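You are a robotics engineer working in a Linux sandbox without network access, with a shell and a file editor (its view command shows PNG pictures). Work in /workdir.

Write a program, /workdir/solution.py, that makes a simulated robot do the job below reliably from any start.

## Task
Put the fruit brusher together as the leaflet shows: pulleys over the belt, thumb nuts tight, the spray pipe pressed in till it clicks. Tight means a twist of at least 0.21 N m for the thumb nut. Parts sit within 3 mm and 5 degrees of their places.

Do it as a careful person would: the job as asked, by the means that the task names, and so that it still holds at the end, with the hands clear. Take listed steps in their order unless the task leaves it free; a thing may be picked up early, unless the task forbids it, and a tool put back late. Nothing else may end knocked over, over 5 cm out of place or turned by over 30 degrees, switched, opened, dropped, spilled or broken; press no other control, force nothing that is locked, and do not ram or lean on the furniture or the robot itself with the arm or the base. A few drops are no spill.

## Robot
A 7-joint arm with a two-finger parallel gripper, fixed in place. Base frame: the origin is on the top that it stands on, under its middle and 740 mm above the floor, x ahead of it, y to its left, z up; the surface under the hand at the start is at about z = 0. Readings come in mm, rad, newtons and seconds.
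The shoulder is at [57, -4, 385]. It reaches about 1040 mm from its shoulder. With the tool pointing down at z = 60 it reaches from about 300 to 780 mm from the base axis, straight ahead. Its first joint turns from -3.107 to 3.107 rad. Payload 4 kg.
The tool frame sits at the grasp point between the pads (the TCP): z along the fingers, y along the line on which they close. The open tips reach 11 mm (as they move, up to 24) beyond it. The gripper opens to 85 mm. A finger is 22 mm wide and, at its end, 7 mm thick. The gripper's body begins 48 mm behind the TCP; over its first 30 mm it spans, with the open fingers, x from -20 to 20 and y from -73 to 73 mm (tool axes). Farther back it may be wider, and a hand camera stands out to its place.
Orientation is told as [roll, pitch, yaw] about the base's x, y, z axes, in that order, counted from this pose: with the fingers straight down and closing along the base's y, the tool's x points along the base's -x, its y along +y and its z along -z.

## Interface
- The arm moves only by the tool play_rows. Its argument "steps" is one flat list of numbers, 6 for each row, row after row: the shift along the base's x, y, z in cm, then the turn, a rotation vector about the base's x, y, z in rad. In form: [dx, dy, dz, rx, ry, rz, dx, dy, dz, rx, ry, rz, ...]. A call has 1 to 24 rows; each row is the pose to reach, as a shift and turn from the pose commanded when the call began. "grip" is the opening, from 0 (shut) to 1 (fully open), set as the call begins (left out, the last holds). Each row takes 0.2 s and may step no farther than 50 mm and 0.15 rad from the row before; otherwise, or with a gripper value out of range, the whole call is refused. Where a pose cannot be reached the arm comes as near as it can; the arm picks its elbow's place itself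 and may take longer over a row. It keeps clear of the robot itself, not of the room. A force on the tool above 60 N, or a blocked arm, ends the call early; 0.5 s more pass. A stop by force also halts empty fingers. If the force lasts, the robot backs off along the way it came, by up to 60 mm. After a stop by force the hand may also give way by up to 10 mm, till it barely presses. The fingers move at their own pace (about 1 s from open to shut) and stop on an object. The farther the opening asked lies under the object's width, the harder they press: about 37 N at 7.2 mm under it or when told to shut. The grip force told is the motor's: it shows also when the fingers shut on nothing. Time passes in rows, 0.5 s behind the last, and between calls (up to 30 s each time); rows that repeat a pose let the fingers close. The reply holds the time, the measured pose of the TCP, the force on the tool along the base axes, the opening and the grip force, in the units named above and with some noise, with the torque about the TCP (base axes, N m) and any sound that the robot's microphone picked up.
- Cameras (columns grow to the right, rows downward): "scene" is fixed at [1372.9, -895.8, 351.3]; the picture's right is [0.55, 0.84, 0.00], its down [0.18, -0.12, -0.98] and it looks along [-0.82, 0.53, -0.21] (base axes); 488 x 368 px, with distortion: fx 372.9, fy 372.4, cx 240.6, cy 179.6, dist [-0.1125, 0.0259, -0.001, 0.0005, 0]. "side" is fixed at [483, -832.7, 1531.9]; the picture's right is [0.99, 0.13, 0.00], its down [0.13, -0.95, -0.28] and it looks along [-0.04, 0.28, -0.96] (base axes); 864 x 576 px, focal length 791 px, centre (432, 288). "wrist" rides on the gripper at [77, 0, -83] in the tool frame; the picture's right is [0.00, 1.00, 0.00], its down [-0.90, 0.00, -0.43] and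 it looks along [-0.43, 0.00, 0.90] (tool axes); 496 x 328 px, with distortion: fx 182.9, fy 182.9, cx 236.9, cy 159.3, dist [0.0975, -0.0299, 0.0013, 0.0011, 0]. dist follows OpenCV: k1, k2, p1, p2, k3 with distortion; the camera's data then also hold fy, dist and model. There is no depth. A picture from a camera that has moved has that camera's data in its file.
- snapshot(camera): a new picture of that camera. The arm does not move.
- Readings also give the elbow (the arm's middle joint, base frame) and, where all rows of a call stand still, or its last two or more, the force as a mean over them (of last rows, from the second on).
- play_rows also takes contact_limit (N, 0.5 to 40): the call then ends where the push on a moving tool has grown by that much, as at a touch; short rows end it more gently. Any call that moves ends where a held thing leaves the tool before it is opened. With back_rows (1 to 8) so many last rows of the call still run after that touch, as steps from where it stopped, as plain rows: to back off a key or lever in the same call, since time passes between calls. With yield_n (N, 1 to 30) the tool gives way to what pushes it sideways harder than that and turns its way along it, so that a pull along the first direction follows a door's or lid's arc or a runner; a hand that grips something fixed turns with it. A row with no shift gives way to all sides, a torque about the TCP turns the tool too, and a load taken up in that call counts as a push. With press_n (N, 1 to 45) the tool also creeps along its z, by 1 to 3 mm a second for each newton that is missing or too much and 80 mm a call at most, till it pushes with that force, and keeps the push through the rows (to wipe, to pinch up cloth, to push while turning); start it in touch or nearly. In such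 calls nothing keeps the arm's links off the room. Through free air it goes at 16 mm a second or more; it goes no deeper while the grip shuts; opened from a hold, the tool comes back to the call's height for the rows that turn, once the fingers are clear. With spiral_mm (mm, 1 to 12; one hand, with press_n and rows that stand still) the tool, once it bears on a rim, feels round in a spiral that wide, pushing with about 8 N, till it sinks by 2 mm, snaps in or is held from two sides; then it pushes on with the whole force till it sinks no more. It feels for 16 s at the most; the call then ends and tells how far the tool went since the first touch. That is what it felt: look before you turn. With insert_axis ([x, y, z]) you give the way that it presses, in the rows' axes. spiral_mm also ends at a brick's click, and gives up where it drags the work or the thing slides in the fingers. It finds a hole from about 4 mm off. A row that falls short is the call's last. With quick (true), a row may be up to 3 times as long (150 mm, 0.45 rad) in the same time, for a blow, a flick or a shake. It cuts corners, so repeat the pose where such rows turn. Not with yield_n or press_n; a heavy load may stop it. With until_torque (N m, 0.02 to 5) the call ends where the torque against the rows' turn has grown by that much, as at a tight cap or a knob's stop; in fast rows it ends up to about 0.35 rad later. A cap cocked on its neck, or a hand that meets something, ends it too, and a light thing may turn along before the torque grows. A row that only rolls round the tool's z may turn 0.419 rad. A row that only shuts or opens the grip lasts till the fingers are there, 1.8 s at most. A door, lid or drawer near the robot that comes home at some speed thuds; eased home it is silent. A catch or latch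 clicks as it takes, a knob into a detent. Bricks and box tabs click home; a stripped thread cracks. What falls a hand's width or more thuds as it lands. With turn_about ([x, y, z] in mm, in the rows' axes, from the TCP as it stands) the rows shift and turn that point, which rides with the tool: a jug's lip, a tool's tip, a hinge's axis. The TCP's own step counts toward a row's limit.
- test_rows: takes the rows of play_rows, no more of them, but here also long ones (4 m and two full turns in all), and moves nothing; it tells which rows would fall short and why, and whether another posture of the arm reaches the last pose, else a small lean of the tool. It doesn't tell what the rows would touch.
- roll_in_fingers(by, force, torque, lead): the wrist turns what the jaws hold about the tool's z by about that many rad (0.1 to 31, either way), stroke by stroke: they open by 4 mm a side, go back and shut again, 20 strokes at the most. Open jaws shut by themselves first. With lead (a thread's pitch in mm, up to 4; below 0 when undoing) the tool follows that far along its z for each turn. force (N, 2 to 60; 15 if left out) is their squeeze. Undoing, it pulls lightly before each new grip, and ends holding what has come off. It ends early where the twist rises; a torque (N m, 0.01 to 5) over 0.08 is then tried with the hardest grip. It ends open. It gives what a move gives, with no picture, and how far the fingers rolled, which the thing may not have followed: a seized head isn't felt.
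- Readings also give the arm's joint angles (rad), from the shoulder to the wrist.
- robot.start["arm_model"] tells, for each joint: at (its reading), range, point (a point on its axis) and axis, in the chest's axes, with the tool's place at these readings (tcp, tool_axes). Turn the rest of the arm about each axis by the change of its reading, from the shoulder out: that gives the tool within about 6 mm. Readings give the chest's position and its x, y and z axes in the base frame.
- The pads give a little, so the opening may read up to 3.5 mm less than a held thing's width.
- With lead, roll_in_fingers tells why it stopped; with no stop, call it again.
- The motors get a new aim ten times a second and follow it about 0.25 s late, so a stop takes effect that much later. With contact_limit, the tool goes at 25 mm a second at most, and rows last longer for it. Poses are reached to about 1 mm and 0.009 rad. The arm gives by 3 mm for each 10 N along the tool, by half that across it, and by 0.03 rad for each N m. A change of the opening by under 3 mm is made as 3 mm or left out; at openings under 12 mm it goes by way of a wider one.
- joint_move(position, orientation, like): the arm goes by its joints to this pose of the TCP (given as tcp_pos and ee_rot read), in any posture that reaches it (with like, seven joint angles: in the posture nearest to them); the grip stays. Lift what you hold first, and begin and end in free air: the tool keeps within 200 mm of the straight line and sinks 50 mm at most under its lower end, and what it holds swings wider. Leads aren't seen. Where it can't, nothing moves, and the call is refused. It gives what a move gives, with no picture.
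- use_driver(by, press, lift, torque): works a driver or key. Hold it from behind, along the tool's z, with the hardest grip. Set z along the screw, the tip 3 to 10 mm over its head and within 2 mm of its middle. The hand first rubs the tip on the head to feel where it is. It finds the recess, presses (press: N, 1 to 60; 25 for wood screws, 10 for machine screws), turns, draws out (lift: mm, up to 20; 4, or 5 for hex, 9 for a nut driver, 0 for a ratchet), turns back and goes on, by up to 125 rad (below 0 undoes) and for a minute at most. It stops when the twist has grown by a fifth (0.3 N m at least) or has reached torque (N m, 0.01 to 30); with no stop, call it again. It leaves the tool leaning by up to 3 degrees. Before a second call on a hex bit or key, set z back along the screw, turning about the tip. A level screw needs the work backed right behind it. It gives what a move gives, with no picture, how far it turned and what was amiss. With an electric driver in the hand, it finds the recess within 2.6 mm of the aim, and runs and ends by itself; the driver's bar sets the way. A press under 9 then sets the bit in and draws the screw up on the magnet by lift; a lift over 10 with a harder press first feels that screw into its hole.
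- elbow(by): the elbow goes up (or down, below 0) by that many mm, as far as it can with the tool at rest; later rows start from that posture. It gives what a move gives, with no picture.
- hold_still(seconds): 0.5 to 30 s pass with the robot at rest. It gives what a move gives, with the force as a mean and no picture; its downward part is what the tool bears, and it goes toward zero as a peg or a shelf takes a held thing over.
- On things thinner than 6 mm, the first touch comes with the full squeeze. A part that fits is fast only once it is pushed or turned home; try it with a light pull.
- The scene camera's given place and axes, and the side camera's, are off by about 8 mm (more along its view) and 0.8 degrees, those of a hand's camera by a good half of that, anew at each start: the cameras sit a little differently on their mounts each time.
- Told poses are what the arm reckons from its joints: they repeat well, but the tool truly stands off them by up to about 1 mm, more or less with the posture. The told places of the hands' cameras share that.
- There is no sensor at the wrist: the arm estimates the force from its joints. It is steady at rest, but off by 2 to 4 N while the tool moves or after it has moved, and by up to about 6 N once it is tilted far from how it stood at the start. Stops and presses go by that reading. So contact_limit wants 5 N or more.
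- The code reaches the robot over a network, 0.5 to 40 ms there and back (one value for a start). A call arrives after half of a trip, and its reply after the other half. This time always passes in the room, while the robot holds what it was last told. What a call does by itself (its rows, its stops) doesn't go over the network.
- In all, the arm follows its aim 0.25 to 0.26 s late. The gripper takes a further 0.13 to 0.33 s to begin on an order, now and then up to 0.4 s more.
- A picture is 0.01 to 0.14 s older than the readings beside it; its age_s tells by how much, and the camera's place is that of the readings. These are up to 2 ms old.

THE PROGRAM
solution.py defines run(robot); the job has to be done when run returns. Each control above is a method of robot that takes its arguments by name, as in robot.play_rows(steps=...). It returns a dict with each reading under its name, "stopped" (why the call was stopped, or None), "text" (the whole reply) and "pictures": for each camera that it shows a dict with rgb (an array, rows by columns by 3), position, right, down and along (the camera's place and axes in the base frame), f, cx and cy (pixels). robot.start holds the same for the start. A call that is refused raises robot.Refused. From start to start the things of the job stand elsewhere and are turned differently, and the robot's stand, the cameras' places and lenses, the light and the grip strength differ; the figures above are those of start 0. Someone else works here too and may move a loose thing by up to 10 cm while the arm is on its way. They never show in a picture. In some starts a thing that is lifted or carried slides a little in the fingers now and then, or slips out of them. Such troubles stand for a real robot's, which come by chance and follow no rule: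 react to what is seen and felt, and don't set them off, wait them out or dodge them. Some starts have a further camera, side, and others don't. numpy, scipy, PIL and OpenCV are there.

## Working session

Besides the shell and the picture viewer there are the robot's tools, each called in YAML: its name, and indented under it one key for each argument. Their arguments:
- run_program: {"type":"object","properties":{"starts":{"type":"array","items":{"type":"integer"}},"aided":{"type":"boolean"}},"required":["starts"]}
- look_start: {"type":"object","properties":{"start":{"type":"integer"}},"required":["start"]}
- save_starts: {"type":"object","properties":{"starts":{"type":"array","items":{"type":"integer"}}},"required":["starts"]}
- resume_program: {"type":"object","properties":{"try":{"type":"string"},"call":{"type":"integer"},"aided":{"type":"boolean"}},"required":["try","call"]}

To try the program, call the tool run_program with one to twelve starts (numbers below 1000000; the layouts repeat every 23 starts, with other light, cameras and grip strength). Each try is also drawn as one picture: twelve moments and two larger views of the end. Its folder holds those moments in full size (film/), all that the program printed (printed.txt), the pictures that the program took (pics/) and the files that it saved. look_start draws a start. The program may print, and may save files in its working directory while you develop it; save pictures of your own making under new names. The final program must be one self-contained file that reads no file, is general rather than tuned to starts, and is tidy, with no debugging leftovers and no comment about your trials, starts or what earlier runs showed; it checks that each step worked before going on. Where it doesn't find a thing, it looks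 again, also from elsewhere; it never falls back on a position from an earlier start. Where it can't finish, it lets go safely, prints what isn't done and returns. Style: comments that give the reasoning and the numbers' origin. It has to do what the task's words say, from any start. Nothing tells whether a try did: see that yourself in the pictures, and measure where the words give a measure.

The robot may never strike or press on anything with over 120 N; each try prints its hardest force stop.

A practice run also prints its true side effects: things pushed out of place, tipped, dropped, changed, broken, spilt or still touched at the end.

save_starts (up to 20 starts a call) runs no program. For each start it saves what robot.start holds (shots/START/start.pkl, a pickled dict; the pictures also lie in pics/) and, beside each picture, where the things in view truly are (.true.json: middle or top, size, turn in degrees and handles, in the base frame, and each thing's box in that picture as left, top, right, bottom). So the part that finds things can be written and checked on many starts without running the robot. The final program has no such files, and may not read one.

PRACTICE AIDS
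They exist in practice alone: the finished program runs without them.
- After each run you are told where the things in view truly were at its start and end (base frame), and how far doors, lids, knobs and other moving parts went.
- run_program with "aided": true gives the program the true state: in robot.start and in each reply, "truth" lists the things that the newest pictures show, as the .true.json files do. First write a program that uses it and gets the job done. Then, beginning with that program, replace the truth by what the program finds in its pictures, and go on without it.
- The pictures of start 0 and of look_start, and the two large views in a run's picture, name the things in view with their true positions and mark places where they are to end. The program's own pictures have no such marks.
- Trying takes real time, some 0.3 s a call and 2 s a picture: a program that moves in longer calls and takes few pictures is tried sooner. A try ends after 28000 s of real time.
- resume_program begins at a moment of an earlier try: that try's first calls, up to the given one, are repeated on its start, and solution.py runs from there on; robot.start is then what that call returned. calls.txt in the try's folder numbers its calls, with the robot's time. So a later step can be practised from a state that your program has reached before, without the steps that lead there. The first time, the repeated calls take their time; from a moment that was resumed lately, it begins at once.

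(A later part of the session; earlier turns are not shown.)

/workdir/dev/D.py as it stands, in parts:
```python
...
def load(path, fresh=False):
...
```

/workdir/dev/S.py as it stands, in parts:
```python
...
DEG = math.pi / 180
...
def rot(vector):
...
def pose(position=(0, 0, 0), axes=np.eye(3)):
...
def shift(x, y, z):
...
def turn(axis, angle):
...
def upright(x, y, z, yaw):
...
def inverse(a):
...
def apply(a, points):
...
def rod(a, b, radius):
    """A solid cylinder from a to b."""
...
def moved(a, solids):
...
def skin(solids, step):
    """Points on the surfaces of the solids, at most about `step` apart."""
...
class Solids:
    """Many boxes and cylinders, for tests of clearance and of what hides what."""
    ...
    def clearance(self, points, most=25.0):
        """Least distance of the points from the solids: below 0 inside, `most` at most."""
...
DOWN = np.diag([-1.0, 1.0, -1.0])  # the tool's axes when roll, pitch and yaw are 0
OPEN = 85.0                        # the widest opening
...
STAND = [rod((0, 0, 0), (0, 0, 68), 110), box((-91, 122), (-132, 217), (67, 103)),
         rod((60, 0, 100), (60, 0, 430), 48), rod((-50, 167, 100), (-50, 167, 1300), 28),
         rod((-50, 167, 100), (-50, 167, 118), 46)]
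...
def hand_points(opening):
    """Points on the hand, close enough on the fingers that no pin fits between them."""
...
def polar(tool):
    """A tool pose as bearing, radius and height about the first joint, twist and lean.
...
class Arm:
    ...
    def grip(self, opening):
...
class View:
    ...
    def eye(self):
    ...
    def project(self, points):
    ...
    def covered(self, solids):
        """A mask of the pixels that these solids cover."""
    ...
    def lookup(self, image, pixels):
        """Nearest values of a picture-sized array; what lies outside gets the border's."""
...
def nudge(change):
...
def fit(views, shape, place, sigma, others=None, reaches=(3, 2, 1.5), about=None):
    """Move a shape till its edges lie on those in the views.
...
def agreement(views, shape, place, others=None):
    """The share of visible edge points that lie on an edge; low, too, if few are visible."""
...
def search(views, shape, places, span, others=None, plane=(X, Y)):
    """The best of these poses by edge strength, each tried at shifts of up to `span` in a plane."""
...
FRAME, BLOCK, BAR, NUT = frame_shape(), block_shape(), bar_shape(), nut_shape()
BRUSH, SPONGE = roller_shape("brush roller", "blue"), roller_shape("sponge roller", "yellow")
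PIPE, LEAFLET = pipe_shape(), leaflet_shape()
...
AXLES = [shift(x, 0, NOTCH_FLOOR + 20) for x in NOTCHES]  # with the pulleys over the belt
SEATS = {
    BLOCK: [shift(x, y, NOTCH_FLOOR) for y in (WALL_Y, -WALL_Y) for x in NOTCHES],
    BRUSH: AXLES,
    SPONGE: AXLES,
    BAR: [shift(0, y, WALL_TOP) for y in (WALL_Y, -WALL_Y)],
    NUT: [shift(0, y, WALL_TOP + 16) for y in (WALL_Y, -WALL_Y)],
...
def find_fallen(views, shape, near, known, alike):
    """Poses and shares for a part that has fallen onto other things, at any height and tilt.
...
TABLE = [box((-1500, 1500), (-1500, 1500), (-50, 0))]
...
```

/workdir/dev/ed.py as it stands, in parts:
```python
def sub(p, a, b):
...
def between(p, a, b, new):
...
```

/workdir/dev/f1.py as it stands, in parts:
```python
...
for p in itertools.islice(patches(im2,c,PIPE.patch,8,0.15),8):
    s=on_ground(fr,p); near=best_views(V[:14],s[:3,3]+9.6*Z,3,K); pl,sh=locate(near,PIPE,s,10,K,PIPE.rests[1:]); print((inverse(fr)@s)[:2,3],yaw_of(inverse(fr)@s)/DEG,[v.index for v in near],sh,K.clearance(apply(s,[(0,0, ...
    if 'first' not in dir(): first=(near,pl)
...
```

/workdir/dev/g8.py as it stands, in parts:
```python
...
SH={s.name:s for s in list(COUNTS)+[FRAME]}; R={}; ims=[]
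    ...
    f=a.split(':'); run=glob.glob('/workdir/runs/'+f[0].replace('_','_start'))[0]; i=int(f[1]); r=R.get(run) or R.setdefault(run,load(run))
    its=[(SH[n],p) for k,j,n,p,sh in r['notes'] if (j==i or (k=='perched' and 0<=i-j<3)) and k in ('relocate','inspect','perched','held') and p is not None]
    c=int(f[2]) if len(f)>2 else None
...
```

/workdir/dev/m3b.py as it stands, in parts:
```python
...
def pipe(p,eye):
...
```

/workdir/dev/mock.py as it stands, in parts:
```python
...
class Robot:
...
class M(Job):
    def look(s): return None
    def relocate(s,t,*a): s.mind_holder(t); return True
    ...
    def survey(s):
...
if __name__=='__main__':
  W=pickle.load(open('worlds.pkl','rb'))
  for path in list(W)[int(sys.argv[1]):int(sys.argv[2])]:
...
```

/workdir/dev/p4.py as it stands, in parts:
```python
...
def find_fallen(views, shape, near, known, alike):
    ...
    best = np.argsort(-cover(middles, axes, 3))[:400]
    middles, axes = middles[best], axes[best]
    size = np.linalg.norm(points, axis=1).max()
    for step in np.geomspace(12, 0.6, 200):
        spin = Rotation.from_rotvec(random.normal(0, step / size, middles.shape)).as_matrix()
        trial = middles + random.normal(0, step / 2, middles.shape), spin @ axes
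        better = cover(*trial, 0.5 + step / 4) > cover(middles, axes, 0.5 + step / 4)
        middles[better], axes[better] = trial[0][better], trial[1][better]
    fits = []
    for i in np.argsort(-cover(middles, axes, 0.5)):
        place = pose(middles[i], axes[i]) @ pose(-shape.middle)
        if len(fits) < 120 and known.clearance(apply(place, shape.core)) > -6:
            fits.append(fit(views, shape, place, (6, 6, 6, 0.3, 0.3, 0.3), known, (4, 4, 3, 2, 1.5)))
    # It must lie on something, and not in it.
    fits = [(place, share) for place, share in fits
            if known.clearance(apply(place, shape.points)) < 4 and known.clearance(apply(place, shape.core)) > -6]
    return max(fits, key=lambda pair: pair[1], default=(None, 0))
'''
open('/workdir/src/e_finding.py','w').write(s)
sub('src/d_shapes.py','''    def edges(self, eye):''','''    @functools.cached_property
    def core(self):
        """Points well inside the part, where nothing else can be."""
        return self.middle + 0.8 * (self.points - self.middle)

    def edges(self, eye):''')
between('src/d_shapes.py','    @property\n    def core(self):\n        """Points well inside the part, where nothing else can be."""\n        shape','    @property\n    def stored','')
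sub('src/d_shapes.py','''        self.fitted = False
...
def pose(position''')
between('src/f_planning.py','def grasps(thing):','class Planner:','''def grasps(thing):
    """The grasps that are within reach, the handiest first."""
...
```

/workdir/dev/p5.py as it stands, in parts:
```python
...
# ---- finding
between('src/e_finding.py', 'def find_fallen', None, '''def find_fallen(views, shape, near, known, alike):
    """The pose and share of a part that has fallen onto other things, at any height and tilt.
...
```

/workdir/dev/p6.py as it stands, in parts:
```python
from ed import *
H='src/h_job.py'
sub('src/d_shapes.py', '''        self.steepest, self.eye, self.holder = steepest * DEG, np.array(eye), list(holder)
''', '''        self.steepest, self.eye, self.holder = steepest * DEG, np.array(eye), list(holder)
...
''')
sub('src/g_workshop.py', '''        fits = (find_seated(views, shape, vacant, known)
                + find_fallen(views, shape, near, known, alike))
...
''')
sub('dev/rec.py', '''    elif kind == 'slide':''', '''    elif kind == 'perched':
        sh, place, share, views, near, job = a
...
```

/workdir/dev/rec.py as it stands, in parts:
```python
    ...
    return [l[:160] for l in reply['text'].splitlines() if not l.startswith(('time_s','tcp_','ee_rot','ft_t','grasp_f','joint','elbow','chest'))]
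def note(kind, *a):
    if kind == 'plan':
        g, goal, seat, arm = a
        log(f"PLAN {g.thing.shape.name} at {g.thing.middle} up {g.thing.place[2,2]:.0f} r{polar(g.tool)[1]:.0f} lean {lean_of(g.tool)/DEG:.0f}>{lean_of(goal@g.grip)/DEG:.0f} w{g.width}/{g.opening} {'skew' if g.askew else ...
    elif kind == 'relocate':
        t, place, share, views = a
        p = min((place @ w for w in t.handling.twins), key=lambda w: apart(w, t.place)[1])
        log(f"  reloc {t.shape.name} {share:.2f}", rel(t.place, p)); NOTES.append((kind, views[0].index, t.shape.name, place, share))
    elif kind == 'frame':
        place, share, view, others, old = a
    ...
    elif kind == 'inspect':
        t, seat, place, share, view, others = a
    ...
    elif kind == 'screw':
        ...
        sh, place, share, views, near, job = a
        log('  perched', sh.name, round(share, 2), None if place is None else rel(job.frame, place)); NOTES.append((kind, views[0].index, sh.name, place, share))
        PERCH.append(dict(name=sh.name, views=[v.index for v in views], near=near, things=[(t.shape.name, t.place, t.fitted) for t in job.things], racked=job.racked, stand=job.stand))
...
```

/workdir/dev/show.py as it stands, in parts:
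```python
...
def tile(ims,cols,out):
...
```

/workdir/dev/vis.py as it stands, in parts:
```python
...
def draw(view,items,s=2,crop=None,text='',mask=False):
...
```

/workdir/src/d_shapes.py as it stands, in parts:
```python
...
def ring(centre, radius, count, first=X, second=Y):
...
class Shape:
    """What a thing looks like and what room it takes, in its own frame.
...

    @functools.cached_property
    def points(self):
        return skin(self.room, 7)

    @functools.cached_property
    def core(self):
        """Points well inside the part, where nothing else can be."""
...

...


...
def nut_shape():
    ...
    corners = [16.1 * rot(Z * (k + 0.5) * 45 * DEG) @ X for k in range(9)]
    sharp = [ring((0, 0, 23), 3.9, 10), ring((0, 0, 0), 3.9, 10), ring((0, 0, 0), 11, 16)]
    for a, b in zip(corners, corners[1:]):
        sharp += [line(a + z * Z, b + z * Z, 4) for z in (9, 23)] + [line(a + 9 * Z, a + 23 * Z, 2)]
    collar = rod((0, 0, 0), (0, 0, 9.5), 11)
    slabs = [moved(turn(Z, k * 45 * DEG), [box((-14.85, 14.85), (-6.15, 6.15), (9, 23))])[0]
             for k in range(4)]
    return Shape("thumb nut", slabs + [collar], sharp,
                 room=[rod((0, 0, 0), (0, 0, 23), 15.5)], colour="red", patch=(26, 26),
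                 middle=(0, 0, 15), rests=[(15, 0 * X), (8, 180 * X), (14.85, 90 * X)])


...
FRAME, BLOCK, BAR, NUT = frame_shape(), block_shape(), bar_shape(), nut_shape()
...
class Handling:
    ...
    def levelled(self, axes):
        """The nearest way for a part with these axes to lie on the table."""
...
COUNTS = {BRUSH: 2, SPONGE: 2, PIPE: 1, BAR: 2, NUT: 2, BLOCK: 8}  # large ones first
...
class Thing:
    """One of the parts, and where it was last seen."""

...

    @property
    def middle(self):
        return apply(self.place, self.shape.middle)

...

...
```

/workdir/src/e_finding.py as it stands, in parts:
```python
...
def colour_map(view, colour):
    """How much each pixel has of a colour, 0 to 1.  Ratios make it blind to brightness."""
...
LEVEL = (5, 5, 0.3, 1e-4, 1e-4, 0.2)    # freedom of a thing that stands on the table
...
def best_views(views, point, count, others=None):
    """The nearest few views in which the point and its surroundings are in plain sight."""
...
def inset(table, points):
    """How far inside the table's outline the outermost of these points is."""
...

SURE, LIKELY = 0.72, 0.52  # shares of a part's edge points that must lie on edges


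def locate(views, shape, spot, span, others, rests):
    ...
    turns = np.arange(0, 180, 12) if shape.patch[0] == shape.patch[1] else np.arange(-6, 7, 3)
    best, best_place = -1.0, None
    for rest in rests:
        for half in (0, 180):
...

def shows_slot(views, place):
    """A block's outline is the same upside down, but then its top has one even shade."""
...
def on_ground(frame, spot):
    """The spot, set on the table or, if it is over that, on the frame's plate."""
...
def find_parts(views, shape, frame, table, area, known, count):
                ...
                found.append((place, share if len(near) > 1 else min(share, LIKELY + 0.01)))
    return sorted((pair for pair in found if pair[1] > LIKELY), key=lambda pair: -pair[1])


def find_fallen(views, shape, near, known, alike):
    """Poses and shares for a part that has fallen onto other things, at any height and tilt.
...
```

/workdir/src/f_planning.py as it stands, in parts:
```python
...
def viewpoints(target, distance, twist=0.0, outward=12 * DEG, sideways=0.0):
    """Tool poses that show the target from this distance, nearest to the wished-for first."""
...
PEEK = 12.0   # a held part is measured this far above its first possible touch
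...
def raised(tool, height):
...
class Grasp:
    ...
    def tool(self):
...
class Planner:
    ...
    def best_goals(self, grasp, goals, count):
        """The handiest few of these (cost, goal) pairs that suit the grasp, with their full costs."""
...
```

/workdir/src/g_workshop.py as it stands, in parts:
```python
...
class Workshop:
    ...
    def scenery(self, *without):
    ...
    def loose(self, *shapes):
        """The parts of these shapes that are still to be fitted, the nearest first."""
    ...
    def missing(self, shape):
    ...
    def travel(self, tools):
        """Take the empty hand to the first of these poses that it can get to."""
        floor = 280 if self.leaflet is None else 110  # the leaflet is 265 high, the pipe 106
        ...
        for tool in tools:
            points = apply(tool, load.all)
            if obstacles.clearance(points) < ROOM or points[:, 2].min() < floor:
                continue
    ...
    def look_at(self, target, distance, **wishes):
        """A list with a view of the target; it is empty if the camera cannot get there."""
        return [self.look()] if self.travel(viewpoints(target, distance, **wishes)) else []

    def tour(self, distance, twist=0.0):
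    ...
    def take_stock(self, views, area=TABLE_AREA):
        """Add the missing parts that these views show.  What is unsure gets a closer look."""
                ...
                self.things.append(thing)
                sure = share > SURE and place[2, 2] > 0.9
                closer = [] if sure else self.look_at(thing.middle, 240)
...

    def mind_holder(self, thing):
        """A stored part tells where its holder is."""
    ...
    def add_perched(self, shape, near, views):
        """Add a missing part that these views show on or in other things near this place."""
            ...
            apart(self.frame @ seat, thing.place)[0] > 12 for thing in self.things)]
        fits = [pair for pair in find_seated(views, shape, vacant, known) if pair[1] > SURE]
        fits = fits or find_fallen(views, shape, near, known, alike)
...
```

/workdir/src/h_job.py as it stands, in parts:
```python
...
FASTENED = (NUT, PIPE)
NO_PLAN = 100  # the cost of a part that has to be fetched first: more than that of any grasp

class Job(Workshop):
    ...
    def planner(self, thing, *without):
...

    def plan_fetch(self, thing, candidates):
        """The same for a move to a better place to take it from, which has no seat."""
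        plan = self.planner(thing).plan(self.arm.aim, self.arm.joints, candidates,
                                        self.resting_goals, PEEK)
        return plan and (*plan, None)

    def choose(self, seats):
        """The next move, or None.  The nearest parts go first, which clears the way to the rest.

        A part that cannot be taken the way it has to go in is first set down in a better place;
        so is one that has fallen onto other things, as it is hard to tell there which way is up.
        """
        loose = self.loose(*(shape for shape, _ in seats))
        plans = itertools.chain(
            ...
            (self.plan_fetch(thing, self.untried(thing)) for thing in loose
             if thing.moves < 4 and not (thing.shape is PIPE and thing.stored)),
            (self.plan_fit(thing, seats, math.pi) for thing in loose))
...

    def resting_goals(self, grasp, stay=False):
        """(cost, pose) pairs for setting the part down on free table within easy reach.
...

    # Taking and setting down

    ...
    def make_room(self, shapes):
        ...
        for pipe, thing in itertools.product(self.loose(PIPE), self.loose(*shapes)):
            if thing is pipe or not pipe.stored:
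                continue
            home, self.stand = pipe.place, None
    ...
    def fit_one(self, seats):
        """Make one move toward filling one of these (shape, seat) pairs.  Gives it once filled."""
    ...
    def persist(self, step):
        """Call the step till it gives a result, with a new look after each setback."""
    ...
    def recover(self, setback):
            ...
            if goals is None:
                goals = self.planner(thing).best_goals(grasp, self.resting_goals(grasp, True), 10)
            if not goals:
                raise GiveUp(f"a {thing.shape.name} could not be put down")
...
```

View /workdir/v/a.png

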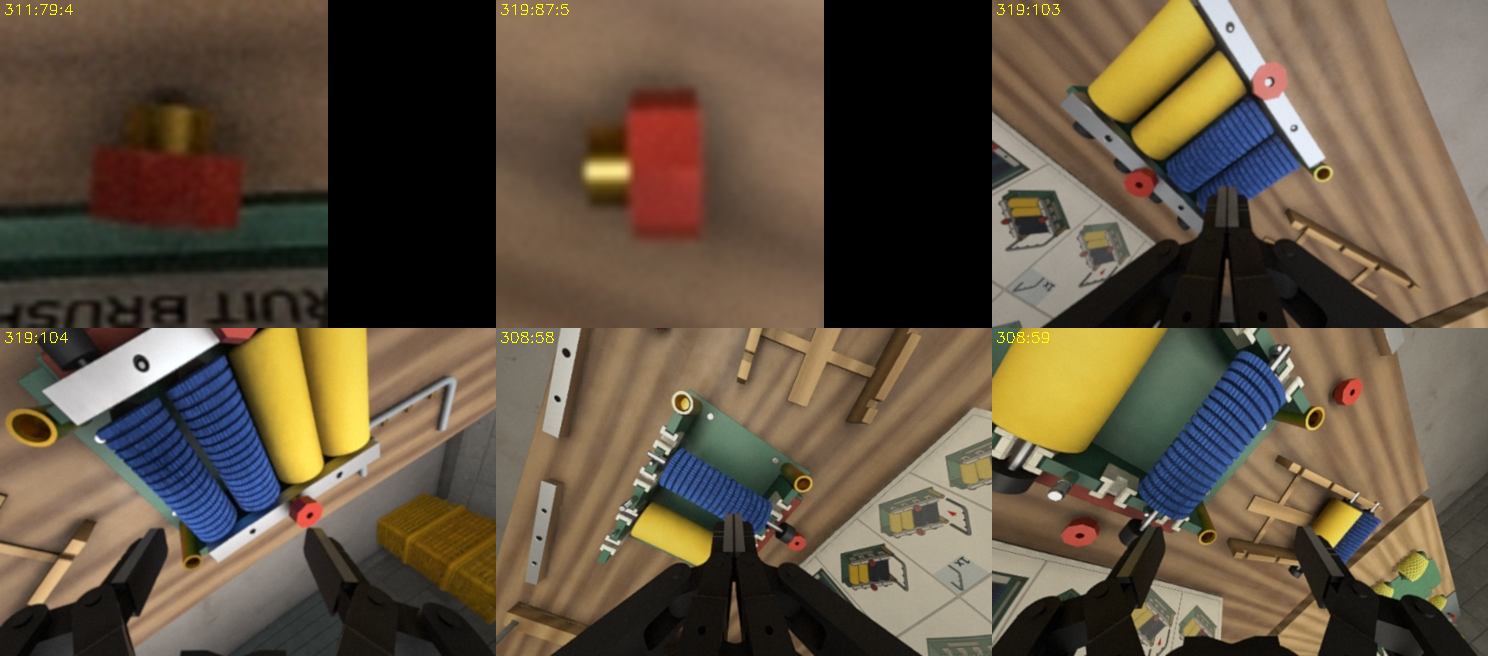

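```bash
cd /workdir/dev; sed -i 's/; pl,sh=locate(near/\n    if not near: continue\n    pl,sh=locate(near/' f1.py; python f1.py && echo ok
```

```text
[ 255.   -120.01] 177.63159378989948 [112, 113, 105] 0.4932899022801303 25.0
[ 172.5  -165.01] 85.26314471312872 [105, 112, 111] 0.17364431486880466 25.0
[ 342.5  -155.01] 87.63156825109945 [113, 112, 115] 0.14093023255813952 25.0
ok
```

View /workdir/v/a.png

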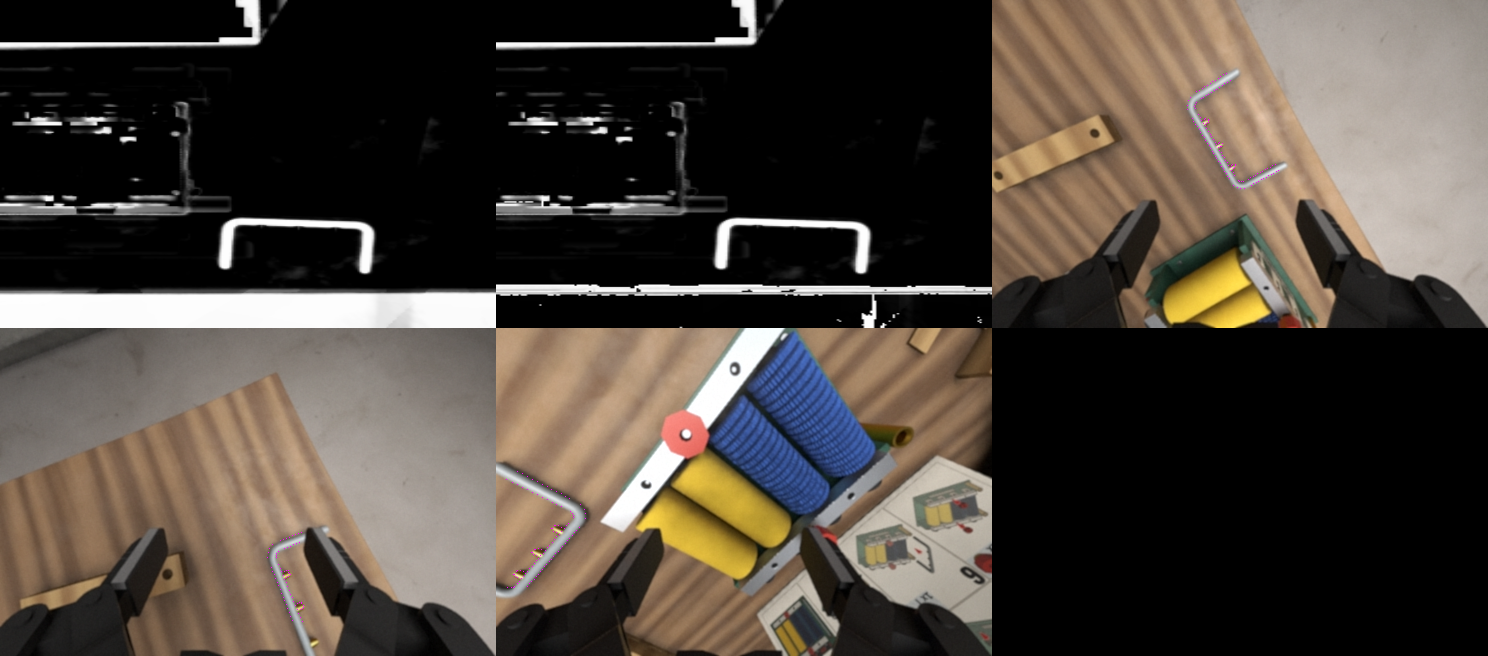

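```bash
cd /workdir/dev; cat >> f1.py <<'EOF'
near,pl=first
p2,s2=fit(near,PIPE,pl,(3,3,3,.1,.1,.1),K,(3,2,1.5)); print(s2,inverse(fr)@p2,[agreement([v],PIPE,p2,K) for v in near])
ims=[draw(near[0],[(PIPE,pl)],4,crop=60),draw(near[0],[(PIPE,p2)],4,crop=60)]
r=load('/workdir/runs/019_start308'); V=r['V'][58:61]; fr=r['frame']
known=STAND+moved(fr,FRAME.solids)+moved(r['leaflet'],LEAFLET.room)+[s for p in SEATS[BLOCK] for s in moved(fr@p,BLOCK.room)]+moved(fr@AXLES[2],SPONGE.room); K=Solids(known+TABLE)
t=time.time(); F=find_fallen(V,BRUSH,apply(fr,(-116,-10,139)),K,STAND); print(time.time()-t,len(F))
F.sort(key=lambda f:-f[1])
for p,s in F[:6]: print(round(s,2),(inverse(fr)@p)[:3,3],(inverse(fr)@p)[:3,1])
ims+=[draw(v,[(BRUSH,F[0][0])],2,crop=120) for v in V]
tile(ims,3,'../v/a.png')
EOF
python f1.py && echo ok
```

```text
[ 255.   -120.01] 177.63159378989948 [112, 113, 105] 0.4932899022801303 25.0
[ 172.5  -165.01] 85.26314471312872 [105, 112, 111] 0.17364431486880466 25.0
[ 342.5  -155.01] 87.63156825109945 [113, 112, 115] 0.14093023255813952 25.0
0.6286644951140065 [[   0.     -1.      0.05  261.74]
 [  -0.01    0.05    1.   -121.48]
 [  -1.     -0.     -0.01    4.25]
 [   0.      0.      0.      1.  ]] [0.6461538461538462, 0.6086956521739131, 0.6203703703703703]
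5.432430267333984 91
0.78 [-64.75   1.82  78.85] [-0.    1.    0.01]
0.62 [-64.71   7.47  78.88] [-0.    1.    0.01]
0.59 [-63.31   1.05  76.87] [-0.02  1.    0.02]
0.5 [-61.48  -0.68  72.57] [-0.06  0.99  0.12]
0.48 [-62.1    5.57  73.96] [-0.07 -0.99  0.13]
0.46 [-63.02   5.34  76.04] [-0.04  1.    0.07]
ok
```

View /workdir/v/a.png

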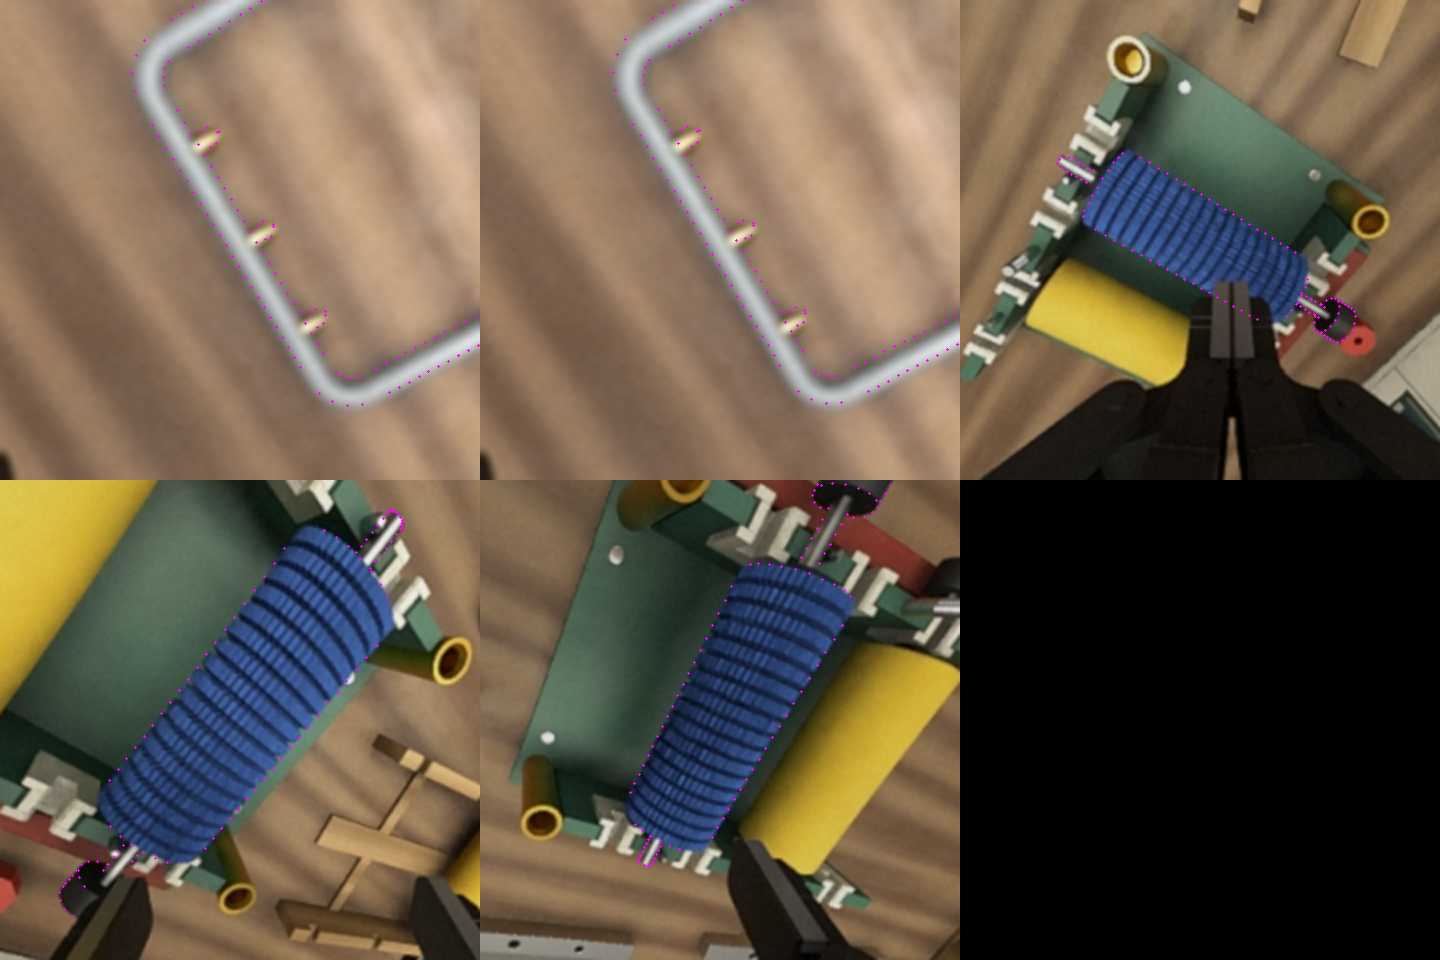

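```bash
cd /workdir/dev; cat > p7.py <<'EOF'
from ed import *
H='src/h_job.py'; E='src/e_finding.py'; G='src/g_workshop.py'; D='src/d_shapes.py'; F='src/f_planning.py'
sub(D, 'ring((0, 0, 0), 11, 16)]', 'ring((0, 0, 0), 8, 14)]')
sub(D, 'collar = rod((0, 0, 0), (0, 0, 9.5), 11)', 'collar = (0, 0, 0), (0, 0, 9.5), 8')
sub(D, '''    return Shape("thumb nut", slabs + [collar], sharp,
                 room=[rod((0, 0, 0), (0, 0, 23), 15.5)], colour="red", patch=(26, 26),
                 middle=(0, 0, 15), rests=[(15, 0 * X), (8, 180 * X), (14.85, 90 * X)])
''', '''    # On its side it lies on a flat of the knob, or tipped onto the collar's rim.
    rests = [(15, 0 * X), (8, 180 * X), (14.85, 90 * X), (15.45, 53 * X)]
    return Shape("thumb nut", slabs + [rod(*collar)], sharp, [(*collar, 3)],
                 room=[rod((0, 0, 9), (0, 0, 23), 15.5), rod(*collar)], colour="red",
                 patch=(26, 26), middle=(0, 0, 15), rests=rests)
''')
sub(E, '''SURE, LIKELY = 0.72, 0.52  # shares of a part's edge points that must lie on edges
''', '''SURE, LIKELY, POSSIBLE = 0.72, 0.52, 0.4  # shares of a part's edge points that lie on edges
''')
between(E, '    best, best_place = -1.0, None\n    for rest in rests:', 'def shows_slot', '''    fits = []
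    for rest in rests:
        for half in (0, 180):
            places = [spot @ turn(Z, (half + angle) * DEG) @ rest for angle in turns]
            place = search(views, shape, places, span, others)
            place, share = fit(views, shape, place, LEVEL, others, (2.5, 2, 1.5),
                               about=place @ inverse(rest))
            # It takes a fall to lie otherwise than usual, so that has to fit clearly better.
            fits.append((share - 0.08 * (rest is not shape.rests[0]), place, share))
        merit, place, share = max(fits, key=lambda found: found[0])
        if merit > SURE:
            break
    if shape is BLOCK and place[2, 2] > 0.9 and not shows_slot(views, place):
        place = place @ shift(0, 0, 30) @ turn(X, math.pi)
    return place, share


''')
sub(E, '''    return sorted((pair for pair in found if pair[1] > LIKELY), key=lambda pair: -pair[1])''', '''    return sorted((pair for pair in found if pair[1] > POSSIBLE), key=lambda pair: -pair[1])''')
between(E, 'def find_fallen', None, '''def colour_poses(views, shape, near, alike):
    """Poses at any height and tilt that cover the part's colour in every view, the best first.

    Of many poses drawn at random round the place `near`, the best climb by ever smaller steps.
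    Where the hand shows, or known solids that are `alike` in colour, a pixel says little.
    """
    random = np.random.default_rng(0)
    points = random.choice(skin(shape.solids, 4), 60) - shape.middle
    maps = [np.where(view.free, colour_map(view, shape.colour) * (1 - 0.7 * view.covered(alike)),
                     0.3) for view in views]

    def cover(middles, axes, blur):
        placed = middles[:, None] + points @ axes.transpose(0, 2, 1)
        return sum(view.lookup(cv2.GaussianBlur(image, (0, 0), blur), view.project(placed)).mean(1)
                   for view, image in zip(views, maps))

    middles = near * [1, 1, 0] + random.uniform((-160, -160, 5), (160, 160, 125), (30000, 3))
    axes = Rotation.from_quat(random.normal(size=(30000, 4))).as_matrix()
    best = np.argsort(-cover(middles, axes, 3))[:400]
    middles, axes = middles[best], axes[best]
    for step in np.geomspace(12, 0.6, 200):
        spin = Rotation.from_rotvec(random.normal(0, step / shape.size, middles.shape)).as_matrix()
        trial = middles + random.normal(0, step / 2, middles.shape), spin @ axes
        better = cover(*trial, 0.5 + step / 4) > cover(middles, axes, 0.5 + step / 4)
        middles[better], axes[better] = trial[0][better], trial[1][better]
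    return [pose(middles[i], axes[i]) @ pose(-shape.middle)
            for i in np.argsort(-cover(middles, axes, 0.5))[:80]]


def settle(views, shape, places, known):
    """The best pose near these for a part that lies on other things, and its share.

    The best fits are jolted and turned over a few times, to get them out of near misses.
    """
    random = np.random.default_rng(0)

    def judge(place):
        place, share = fit(views, shape, place, [6] * 3 + [6 / shape.size] * 3, known, (4, 3, 2, 1.5))
        # It must lie on something, and not in it; the plain hulls may overlap by a few mm.
        room = known.clearance(apply(place, np.r_[shape.points, [shape.middle]]))
        return place, share - 0.03 * max(room - 3, -4 - room, 0)

    def jolt(place):
        over = turn(np.eye(3)[random.integers(3)], random.choice([0, 0, 90, -90, 180]) * DEG)
        change = nudge(random.normal(0, [3] * 3 + [3 / shape.size] * 3))
        return place @ pose(shape.middle) @ change @ over @ pose(-shape.middle)

    fits = list(map(judge, places))
    for _ in range(4):
        fits = sorted(fits, key=lambda pair: -pair[1])[:5]
        fits += [judge(jolt(place)) for place, _ in fits for _ in range(8)]
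    return max(fits, key=lambda pair: pair[1])


def find_seated(views, shape, seats, known):
    """The best pose for a part that has fallen into one of these seats, and its share."""
    places = [seat @ upright(0, 0, height, angle * DEG) for seat in seats for height in (0, 7)
              for angle in ((-15, 0, 15) if shape is NUT else (0,))]
    return max((fit(views, shape, place, (1, 1, 4, 0.05, 0.05, 0.1), known) for place in places),
               key=lambda pair: pair[1], default=(None, 0))
''')
sub(D, '''    @functools.cached_property
    def core(self):''', '''    @functools.cached_property
    def size(self):
        return np.linalg.norm(self.points - self.middle, axis=1).max()

    @functools.cached_property
    def core(self):''')
sub(G, '''            points = apply(tool, load.all)
''', '''            points = apply(tool, np.r_[load.all, hand_points(OPEN)])
''')
sub(G, '''        """Take the empty hand to the first of these poses that it can get to."""''', '''        """Take the empty hand to the first of these poses that it can get to, and can open at."""''')
sub(G, '''        return [self.look()] if self.travel(viewpoints(target, distance, **wishes)) else []
''', '''        if not self.travel(viewpoints(target, distance, **wishes)):
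            return []
        if self.arm.width < OPEN - 5:
            self.arm.grip(OPEN)  # open fingers hide the least
        return [self.look()]
''')
between(G, '''                sure = share > SURE and''', '''    def mind_holder''', '''                if share > SURE and place[2, 2] > 0.9:
                    self.mind_holder(thing)
                    continue
                closer = self.look_at(thing.middle, 240) + best_views(views, thing.middle, 1)
                if not closer or not self.relocate(thing, closer, 20):
                    self.things.remove(thing)

''')
between(G, '''        fits = [pair for pair in find_seated''', '''

def note''', '''        place, share = find_seated(views, shape, vacant, known)
        if share < SURE:
            place, share = settle(views, shape, colour_poses(views, shape, near, alike), known)
        note("perched", shape, place, share, views, near, self)
        if share < POSSIBLE:
            return
        thing = Thing(shape, place, perched=True)
        self.things.append(thing)
        if share < SURE:
            closer = [view for side in (-1, 1) for view in self.look_at(
                thing.middle, 210, twist=side * 50 * DEG, sideways=side * 15 * DEG)]
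            thing.place, share = settle(closer + views[:1], shape, [place], known)
            note("perched", shape, thing.place, share, closer + views[:1], near, self)
            if share < LIKELY:
                self.things.remove(thing)

    def hunt(self, shape, near=None):
        """Look for a missing part: round the place where it was lost, then all over the table."""
        wanted = self.missing(shape)
        if wanted and near is not None:
            x, y, _ = apply(inverse(self.frame), near)
            views = []
            for twist, outward, sideways in ((0, 5, 0), (100, 20, 10), (-100, -5, -15)):
                views += self.look_at(np.r_[near[:2], 40], 280, twist=twist * DEG,
                                      outward=outward * DEG, sideways=sideways * DEG)
                if len(views) > 1:
                    self.take_stock(views, ((x - 300, x + 300), (y - 300, y + 300)))
                if self.missing(shape) < wanted:
                    return
            if len(views) > 1:
                self.add_perched(shape, near, views)
        for distance, twist in ((320, 0), (260, 90)):
            if wanted and self.missing(shape) == wanted:
                self.take_stock(self.tour(distance, twist * DEG))
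''')
sub(F, '''    @property
    def lift(self):''', '''    def resting(self, tip=0.0):
        """The part's axes if it is set down after about this turn round the jaws' axis."""
        lying = (self.thing.place @ self.squaring)[:3, :3]
        return self.thing.handling.levelled(rot(self.tool[:3, 1] * tip) @ lying)

    def righted(self):
        """The same for a turn that rights a fallen part, if the hand then leans by under 66."""
        for axes in map(self.resting, (90 * DEG, -90 * DEG)):
            if axes[2, 2] > self.resting()[2, 2] + 0.5 and (axes @ self.grip[:3, :3])[2, 2] < -0.4:
                return axes
        return None

    @property
    def lift(self):''')
between(H, '    def plan_fetch', '    def choose(', '''    def plan_fetch(self, thing, candidates):
        """The same for a move to a better place to take it from, which has no seat.

        A block or nut that has fallen over is stood up on the way, if any grasp allows of that.
        """
        plan_for = functools.partial(self.planner(thing).plan, self.arm.aim, self.arm.joints)
        toppled = thing.shape in (BLOCK, NUT) and thing.place[2, 2] < 0.7
        righting = [grasp for grasp in candidates if toppled and grasp.righted() is not None]
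        plan = (plan_for(righting, lambda g: self.resting_goals(g, g.righted(), 0), PEEK)
                or plan_for(candidates, lambda g: self.resting_goals(g, g.resting(), 50), PEEK))
        return plan and (*plan, None)

''')
sub(H, 'if thing.moves < 4 and not', 'if thing.moves < MOST_MOVES and not')
sub(H, '''NO_PLAN = 100 ''', '''MOST_MOVES = 5  # off the frame, two quarter turns to right it, nearer, and one to spare
NO_PLAN = 100 ''')
between(H, '    def resting_goals', '    # Taking and setting down', '''    def resting_goals(self, grasp, axes, least):
        """(cost, pose) pairs for setting the part down on free table within easy reach.

        It lies with these axes but for a turn about the vertical, at `least` this far away.
        """
        thing, shape = grasp.thing, grasp.thing.shape
        others = Solids(self.scenery(thing) + self.holders)
        here = polar(pose(thing.middle, DOWN))[0]
        goals = []
        if shape is PIPE and self.stand is not None:
            goals += [(-5, self.stand @ twin) for twin in thing.handling.twins]
        for x, y in itertools.product(range(-450, 451, 30), range(-240, 181, 30)):
            spot = apply(self.frame, (x, y, 0))
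            bearing, radius = polar(pose(spot, DOWN))[:2]
            distance = np.linalg.norm((spot - thing.middle)[:2])
            # An upright hand reaches the table from 240 to 730 out.
            if (distance < least or not 330 < radius < 710 or inset(self.table, [spot]) < 45
                    or others.clearance(np.array([spot + 3 * Z, spot + 60 * Z]), 60) < 40):
                continue
            for swivel in np.arange(-90, 91, 30) * DEG:
                goal = pose(spot, rot(Z * (bearing - here + swivel)) @ axes) @ pose(-shape.middle)
                goal = raised(goal, -apply(goal, shape.points)[:, 2].min())
                room = others.clearance(apply(goal, shape.points[::3]), 45)
                if room > 22 and inset(self.table, apply(goal, shape.points[[0, -1]])) > 15:
                    cost = distance / 400 + (45 - room) / 12 + max(0, radius - 660) / 40
                    goals.append((cost, goal))
        return goals

''')
sub(H, '''                goals = self.planner(thing).best_goals(grasp, self.resting_goals(grasp, True), 10)
''', '''                goals = self.resting_goals(grasp, grasp.resting(), 0)
                goals = self.planner(thing).best_goals(grasp, goals, 10)
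''')
sub(H, '''            if thing is pipe or not pipe.stored:
''', '''            if thing is pipe or not pipe.stored or thing.moves >= MOST_MOVES or self.detour[2:]:
''')
sub('dev/rec.py', "NOTES.append((kind, views[0].index, sh.name, place, share))", "NOTES.extend((kind, v.index, sh.name, place, share) for v in views)")
sub('dev/g8.py', "(j==i or (k=='perched' and 0<=i-j<3))", "j==i")
EOF
python p7.py && python build.py && cat > m2.py <<'EOF'
# mock: one part lies fallen at a random free place; how many moves till it is in?
from mock import *
W=pickle.load(open('worlds.pkl','rb')); keys=list(W); SH={s.name:s for s in COUNTS}
name,rest,n=sys.argv[1],int(sys.argv[2]),int(sys.argv[3]); shape=[s for s in COUNTS if s.name.startswith(name)][0]; rng=np.random.default_rng(rest)
order=[BLOCK,BRUSH,SPONGE,BAR,NUT,PIPE]
for k in range(n):
    path=keys[rng.integers(len(keys))]; r=Robot(W[path][3]); j=M(r); j.W=W[path]; j.survey(); t=time.time()
    for sh in order[:order.index(shape)+1]:
        seats={BRUSH:AXLES[:2],SPONGE:AXLES[2:]}.get(sh,SEATS[sh]); L=j.loose(sh)
        for th,seat in list(zip(L,seats))[sh is shape:]: th.place=j.frame@seat; th.fitted=True
        if sh is shape: thing,seat=L[0],seats[0]
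    R=shape.rests[rest] if rest<len(shape.rests) else shift(0,0,30)@turn(X,np.pi)
    while 1:
        p=on_ground(j.frame,j.frame@upright(rng.uniform(-330,330),rng.uniform(-240,200),0,rng.uniform(0,7)))@R
        if Solids(j.scenery(thing)+j.holders).clearance(apply(p,shape.points)+[0,0,.3])>0 and inset(j.table,apply(p,shape.points[::9]))>0: break
    thing.place=p; print(name,rest,apply(inverse(j.frame),thing.middle)[:2].round(),end=' ')
    try: j.persist(lambda: j.fit_one([(shape,seat)])); print('ok %.0f'%(time.time()-t))
    except GiveUp as e: print('GIVEUP')
EOF
(for a in "bear 1 5" "bear 2 4" "bear 3 4" "spray 1 8"; do timeout 280 python m2.py $a; done > m0.txt 2>&1 & for a in "thumb 1 4" "thumb 2 4" "thumb 3 4" "brush 1 4" "clamp 0 4"; do timeout 280 python m2.py $a; done > m1.txt 2>&1; wait); cat m0.txt m1.txt | cut -c1-200
```

```text
bear 1 [ 297. -177.] BE800/26>26 BE653/0>0 BE634/0>0 BE620/0>0 BE634/0>0 ! no bearing block can be found and reached ! no bearing block can be found and reached ! no bearing block can be found and rea
bear 1 [-124.  -54.] BE470/26>26k BE557/26>64 be546/0>0 ok 4
bear 1 [  33. -228.] BE681/50>40 be469/0>0 ok 2
bear 1 [-130.  -40.] BE436/13>13 BE499/26>64 be488/0>0 ok 4
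bear 1 [-196. -125.] BE473/50>40 be461/0>0 ok 2
bear 2 [-133.  118.] BE354/13>13 BE365/39>51 be621/0>0 ok 4
bear 2 [112. -54.] BE650/0>0 BE660/26>64 be454/0>0 ok 3
bear 2 [-102.  -15.] BE313/26>64 be470/13>13 ok 4
bear 2 [ 182. -100.] BE407/26>64 be379/0>0 ok 2
bear 3 [-174.  113.] BE228/39>51 BE395/0>0 BE443/26>64k be540/0>0 ok 13
bear 3 [-72. -13.] BE484/26>64 BE560/26>64 be553/0>0 ok 5
bear 3 [157. 181.] BE493/26>64 BE641/0>0 BE590/26>64k be583/0>0 ok 6
bear 3 [-123.  152.] BE244/39>51k BE373/39>51k be384/0>0 ok 8
spray 1 [-224.  187.] ! no spray pipe can be found and reached ! no spray pipe can be found and reached ! no spray pipe can be found and reached ! no spray pipe can be found and reached GIVEUP
spray 1 [249. -32.] sp728/0>90 ok 0
spray 1 [277. 124.] sp580/0>90 ok 0
spray 1 [ 215. -168.] SP533/0>0 SP518/0>0 SP574/0>0 SP518/0>0 SP574/0>0 ! no spray pipe can be found and reached ! no spray pipe can be found and reached ! no spray pipe can be found and reached ! no 
spray 1 [ 327. -133.] ! no spray pipe can be found and reached ! no spray pipe can be found and reached ! no spray pipe can be found and reached ! no spray pipe can be found and reached GIVEUP
spray 1 [177.  -9.] sp629/0>90 ok 0
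spray 1 [ 311. -114.] ! no spray pipe can be found and reached ! no spray pipe can be found and reached ! no spray pipe can be found and reached ! no spray pipe can be found and reached GIVEUP
spray 1 [ -38. -148.] ! no spray pipe can be found and reached ! no spray pipe can be found and reached ! no spray pipe can be found and reached ! no spray pipe can be found and reached GIVEUP
thumb 1 [ 297. -177.] TH796/39>51 TH637/0>0 TH614/0>0 TH637/0>0 TH614/0>0 ! no thumb nut can be found and reached ! no thumb nut can be found and reached ! no thumb nut can be found and reached ! no t
thumb 1 [-124.  -54.] ! no thumb nut can be found and reached ! no thumb nut can be found and reached ! no thumb nut can be found and reached ! no thumb nut can be found and reached GIVEUP
thumb 1 [  33. -228.] TH684/26>64 TH503/39>51 th482/0>0 ok 5
thumb 1 [-130.  -40.] TH429/50>40k TH454/26>64 th461/0>0 ok 3
thumb 2 [-133.  118.] TH354/13>13 TH353/0>0 TH412/0>0 TH472/0>0 TH412/0>0 ! no thumb nut can be found and reached ! no thumb nut can be found and reached ! no thumb nut can be found and reached ! no t
thumb 2 [  41. -174.] TH657/0>0 TH651/26>64k th650/0>0 ok 3
thumb 2 [-51.  39.] ! no thumb nut can be found and reached ! no thumb nut can be found and reached ! no thumb nut can be found and reached ! no thumb nut can be found and reached GIVEUP
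thumb 2 [-102.  -15.] ! no thumb nut can be found and reached ! no thumb nut can be found and reached ! no thumb nut can be found and reached ! no thumb nut can be found and reached GIVEUP
thumb 3 [-174.  113.] TH235/13>66 th391/0>0 ok 3
thumb 3 [-72. -13.] ! no thumb nut can be found and reached ! no thumb nut can be found and reached ! no thumb nut can be found and reached ! no thumb nut can be found and reached GIVEUP
thumb 3 [157. 181.] TH487/0>53 th575/0>0 ok 3
thumb 3 [-329.  188.] ! no thumb nut can be found and reached ! no thumb nut can be found and reached ! no thumb nut can be found and reached ! no thumb nut can be found and reached GIVEUP
brush 1 [ 75. 164.] br474/18>33 ok 0
brush 1 [211.  61.] br670/0>35 ok 0
brush 1 [234. 139.] br710/0>35 ok 0
brush 1 [ 215. -168.] BR709/15>15 br652/18>42 ok 2
clamp 0 [207. 162.] cl679/0>0 ok 0
clamp 0 [240.  -2.] cl630/0>0 ok 0
clamp 0 [328. 192.] cl729/0>0 ok 0
clamp 0 [  81. -203.] cl703/0>0 ok 0
```

```bash
cd /workdir; ls; wc -l src/*; ls dev; ls runs | tail -30
```

```text
dev
mont.py
pics
runs
shots
solution.py
src
start0
v
   203 src/a_geometry.py
   231 src/b_arm.py
   224 src/c_camera.py
   326 src/d_shapes.py
   308 src/e_finding.py
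   284 src/f_planning.py
   227 src/g_workshop.py
   567 src/h_job.py
  2370 total
D.py
S.py
addw.py
ba1.py
build.py
calib.pkl
cam.py
e1.py
e2.py
e3.py
e4.py
e5.py
e6.py
ed.py
f1.py
fitdim.py
fp.pkl
g1.py
g2.py
g3.py
g4.py
g5.py
g6.py
g7.py
g8.py
g9.py
h0.py
h1.py
h2.py
h3.py
h4.py
h5.py
h6.py
h7.py
he006.npy
held.pkl
hyp_bear.npy
hyp_brush.npy
hyp_clamp.npy
hyp_sponge.npy
hyp_spray.npy
hyp_thumb.npy
k1.py
lay.py
m0.txt
m1.py
m1.txt
m2.py
m3.py
m3b.py
m4.py
mock.py
p1.py
p2.py
p3.py
p4.py
p5.py
p6.py
p7.py
r_drop.py
r_job.py
r_survey.py
rec.py
remake.py
show.py
t1.py
t2.py
t3.py
t4.py
t5.py
t6.py
t7.py
t8.py
t9.py
vis.py
worlds.pkl
xlib.py
017_start13
017_start16
017_start17
017_start19
017_start3
017_start4
017_start5
017_start6
017_start7
017_start8
018_start230
018_start231
018_start232
018_start235
018_start236
018_start239
018_start244
018_start245
018_start246
018_start249
018_start251
018_start252
019_start302
019_start303
019_start306
019_start308
019_start311
019_start317
019_start319
019_start321
```

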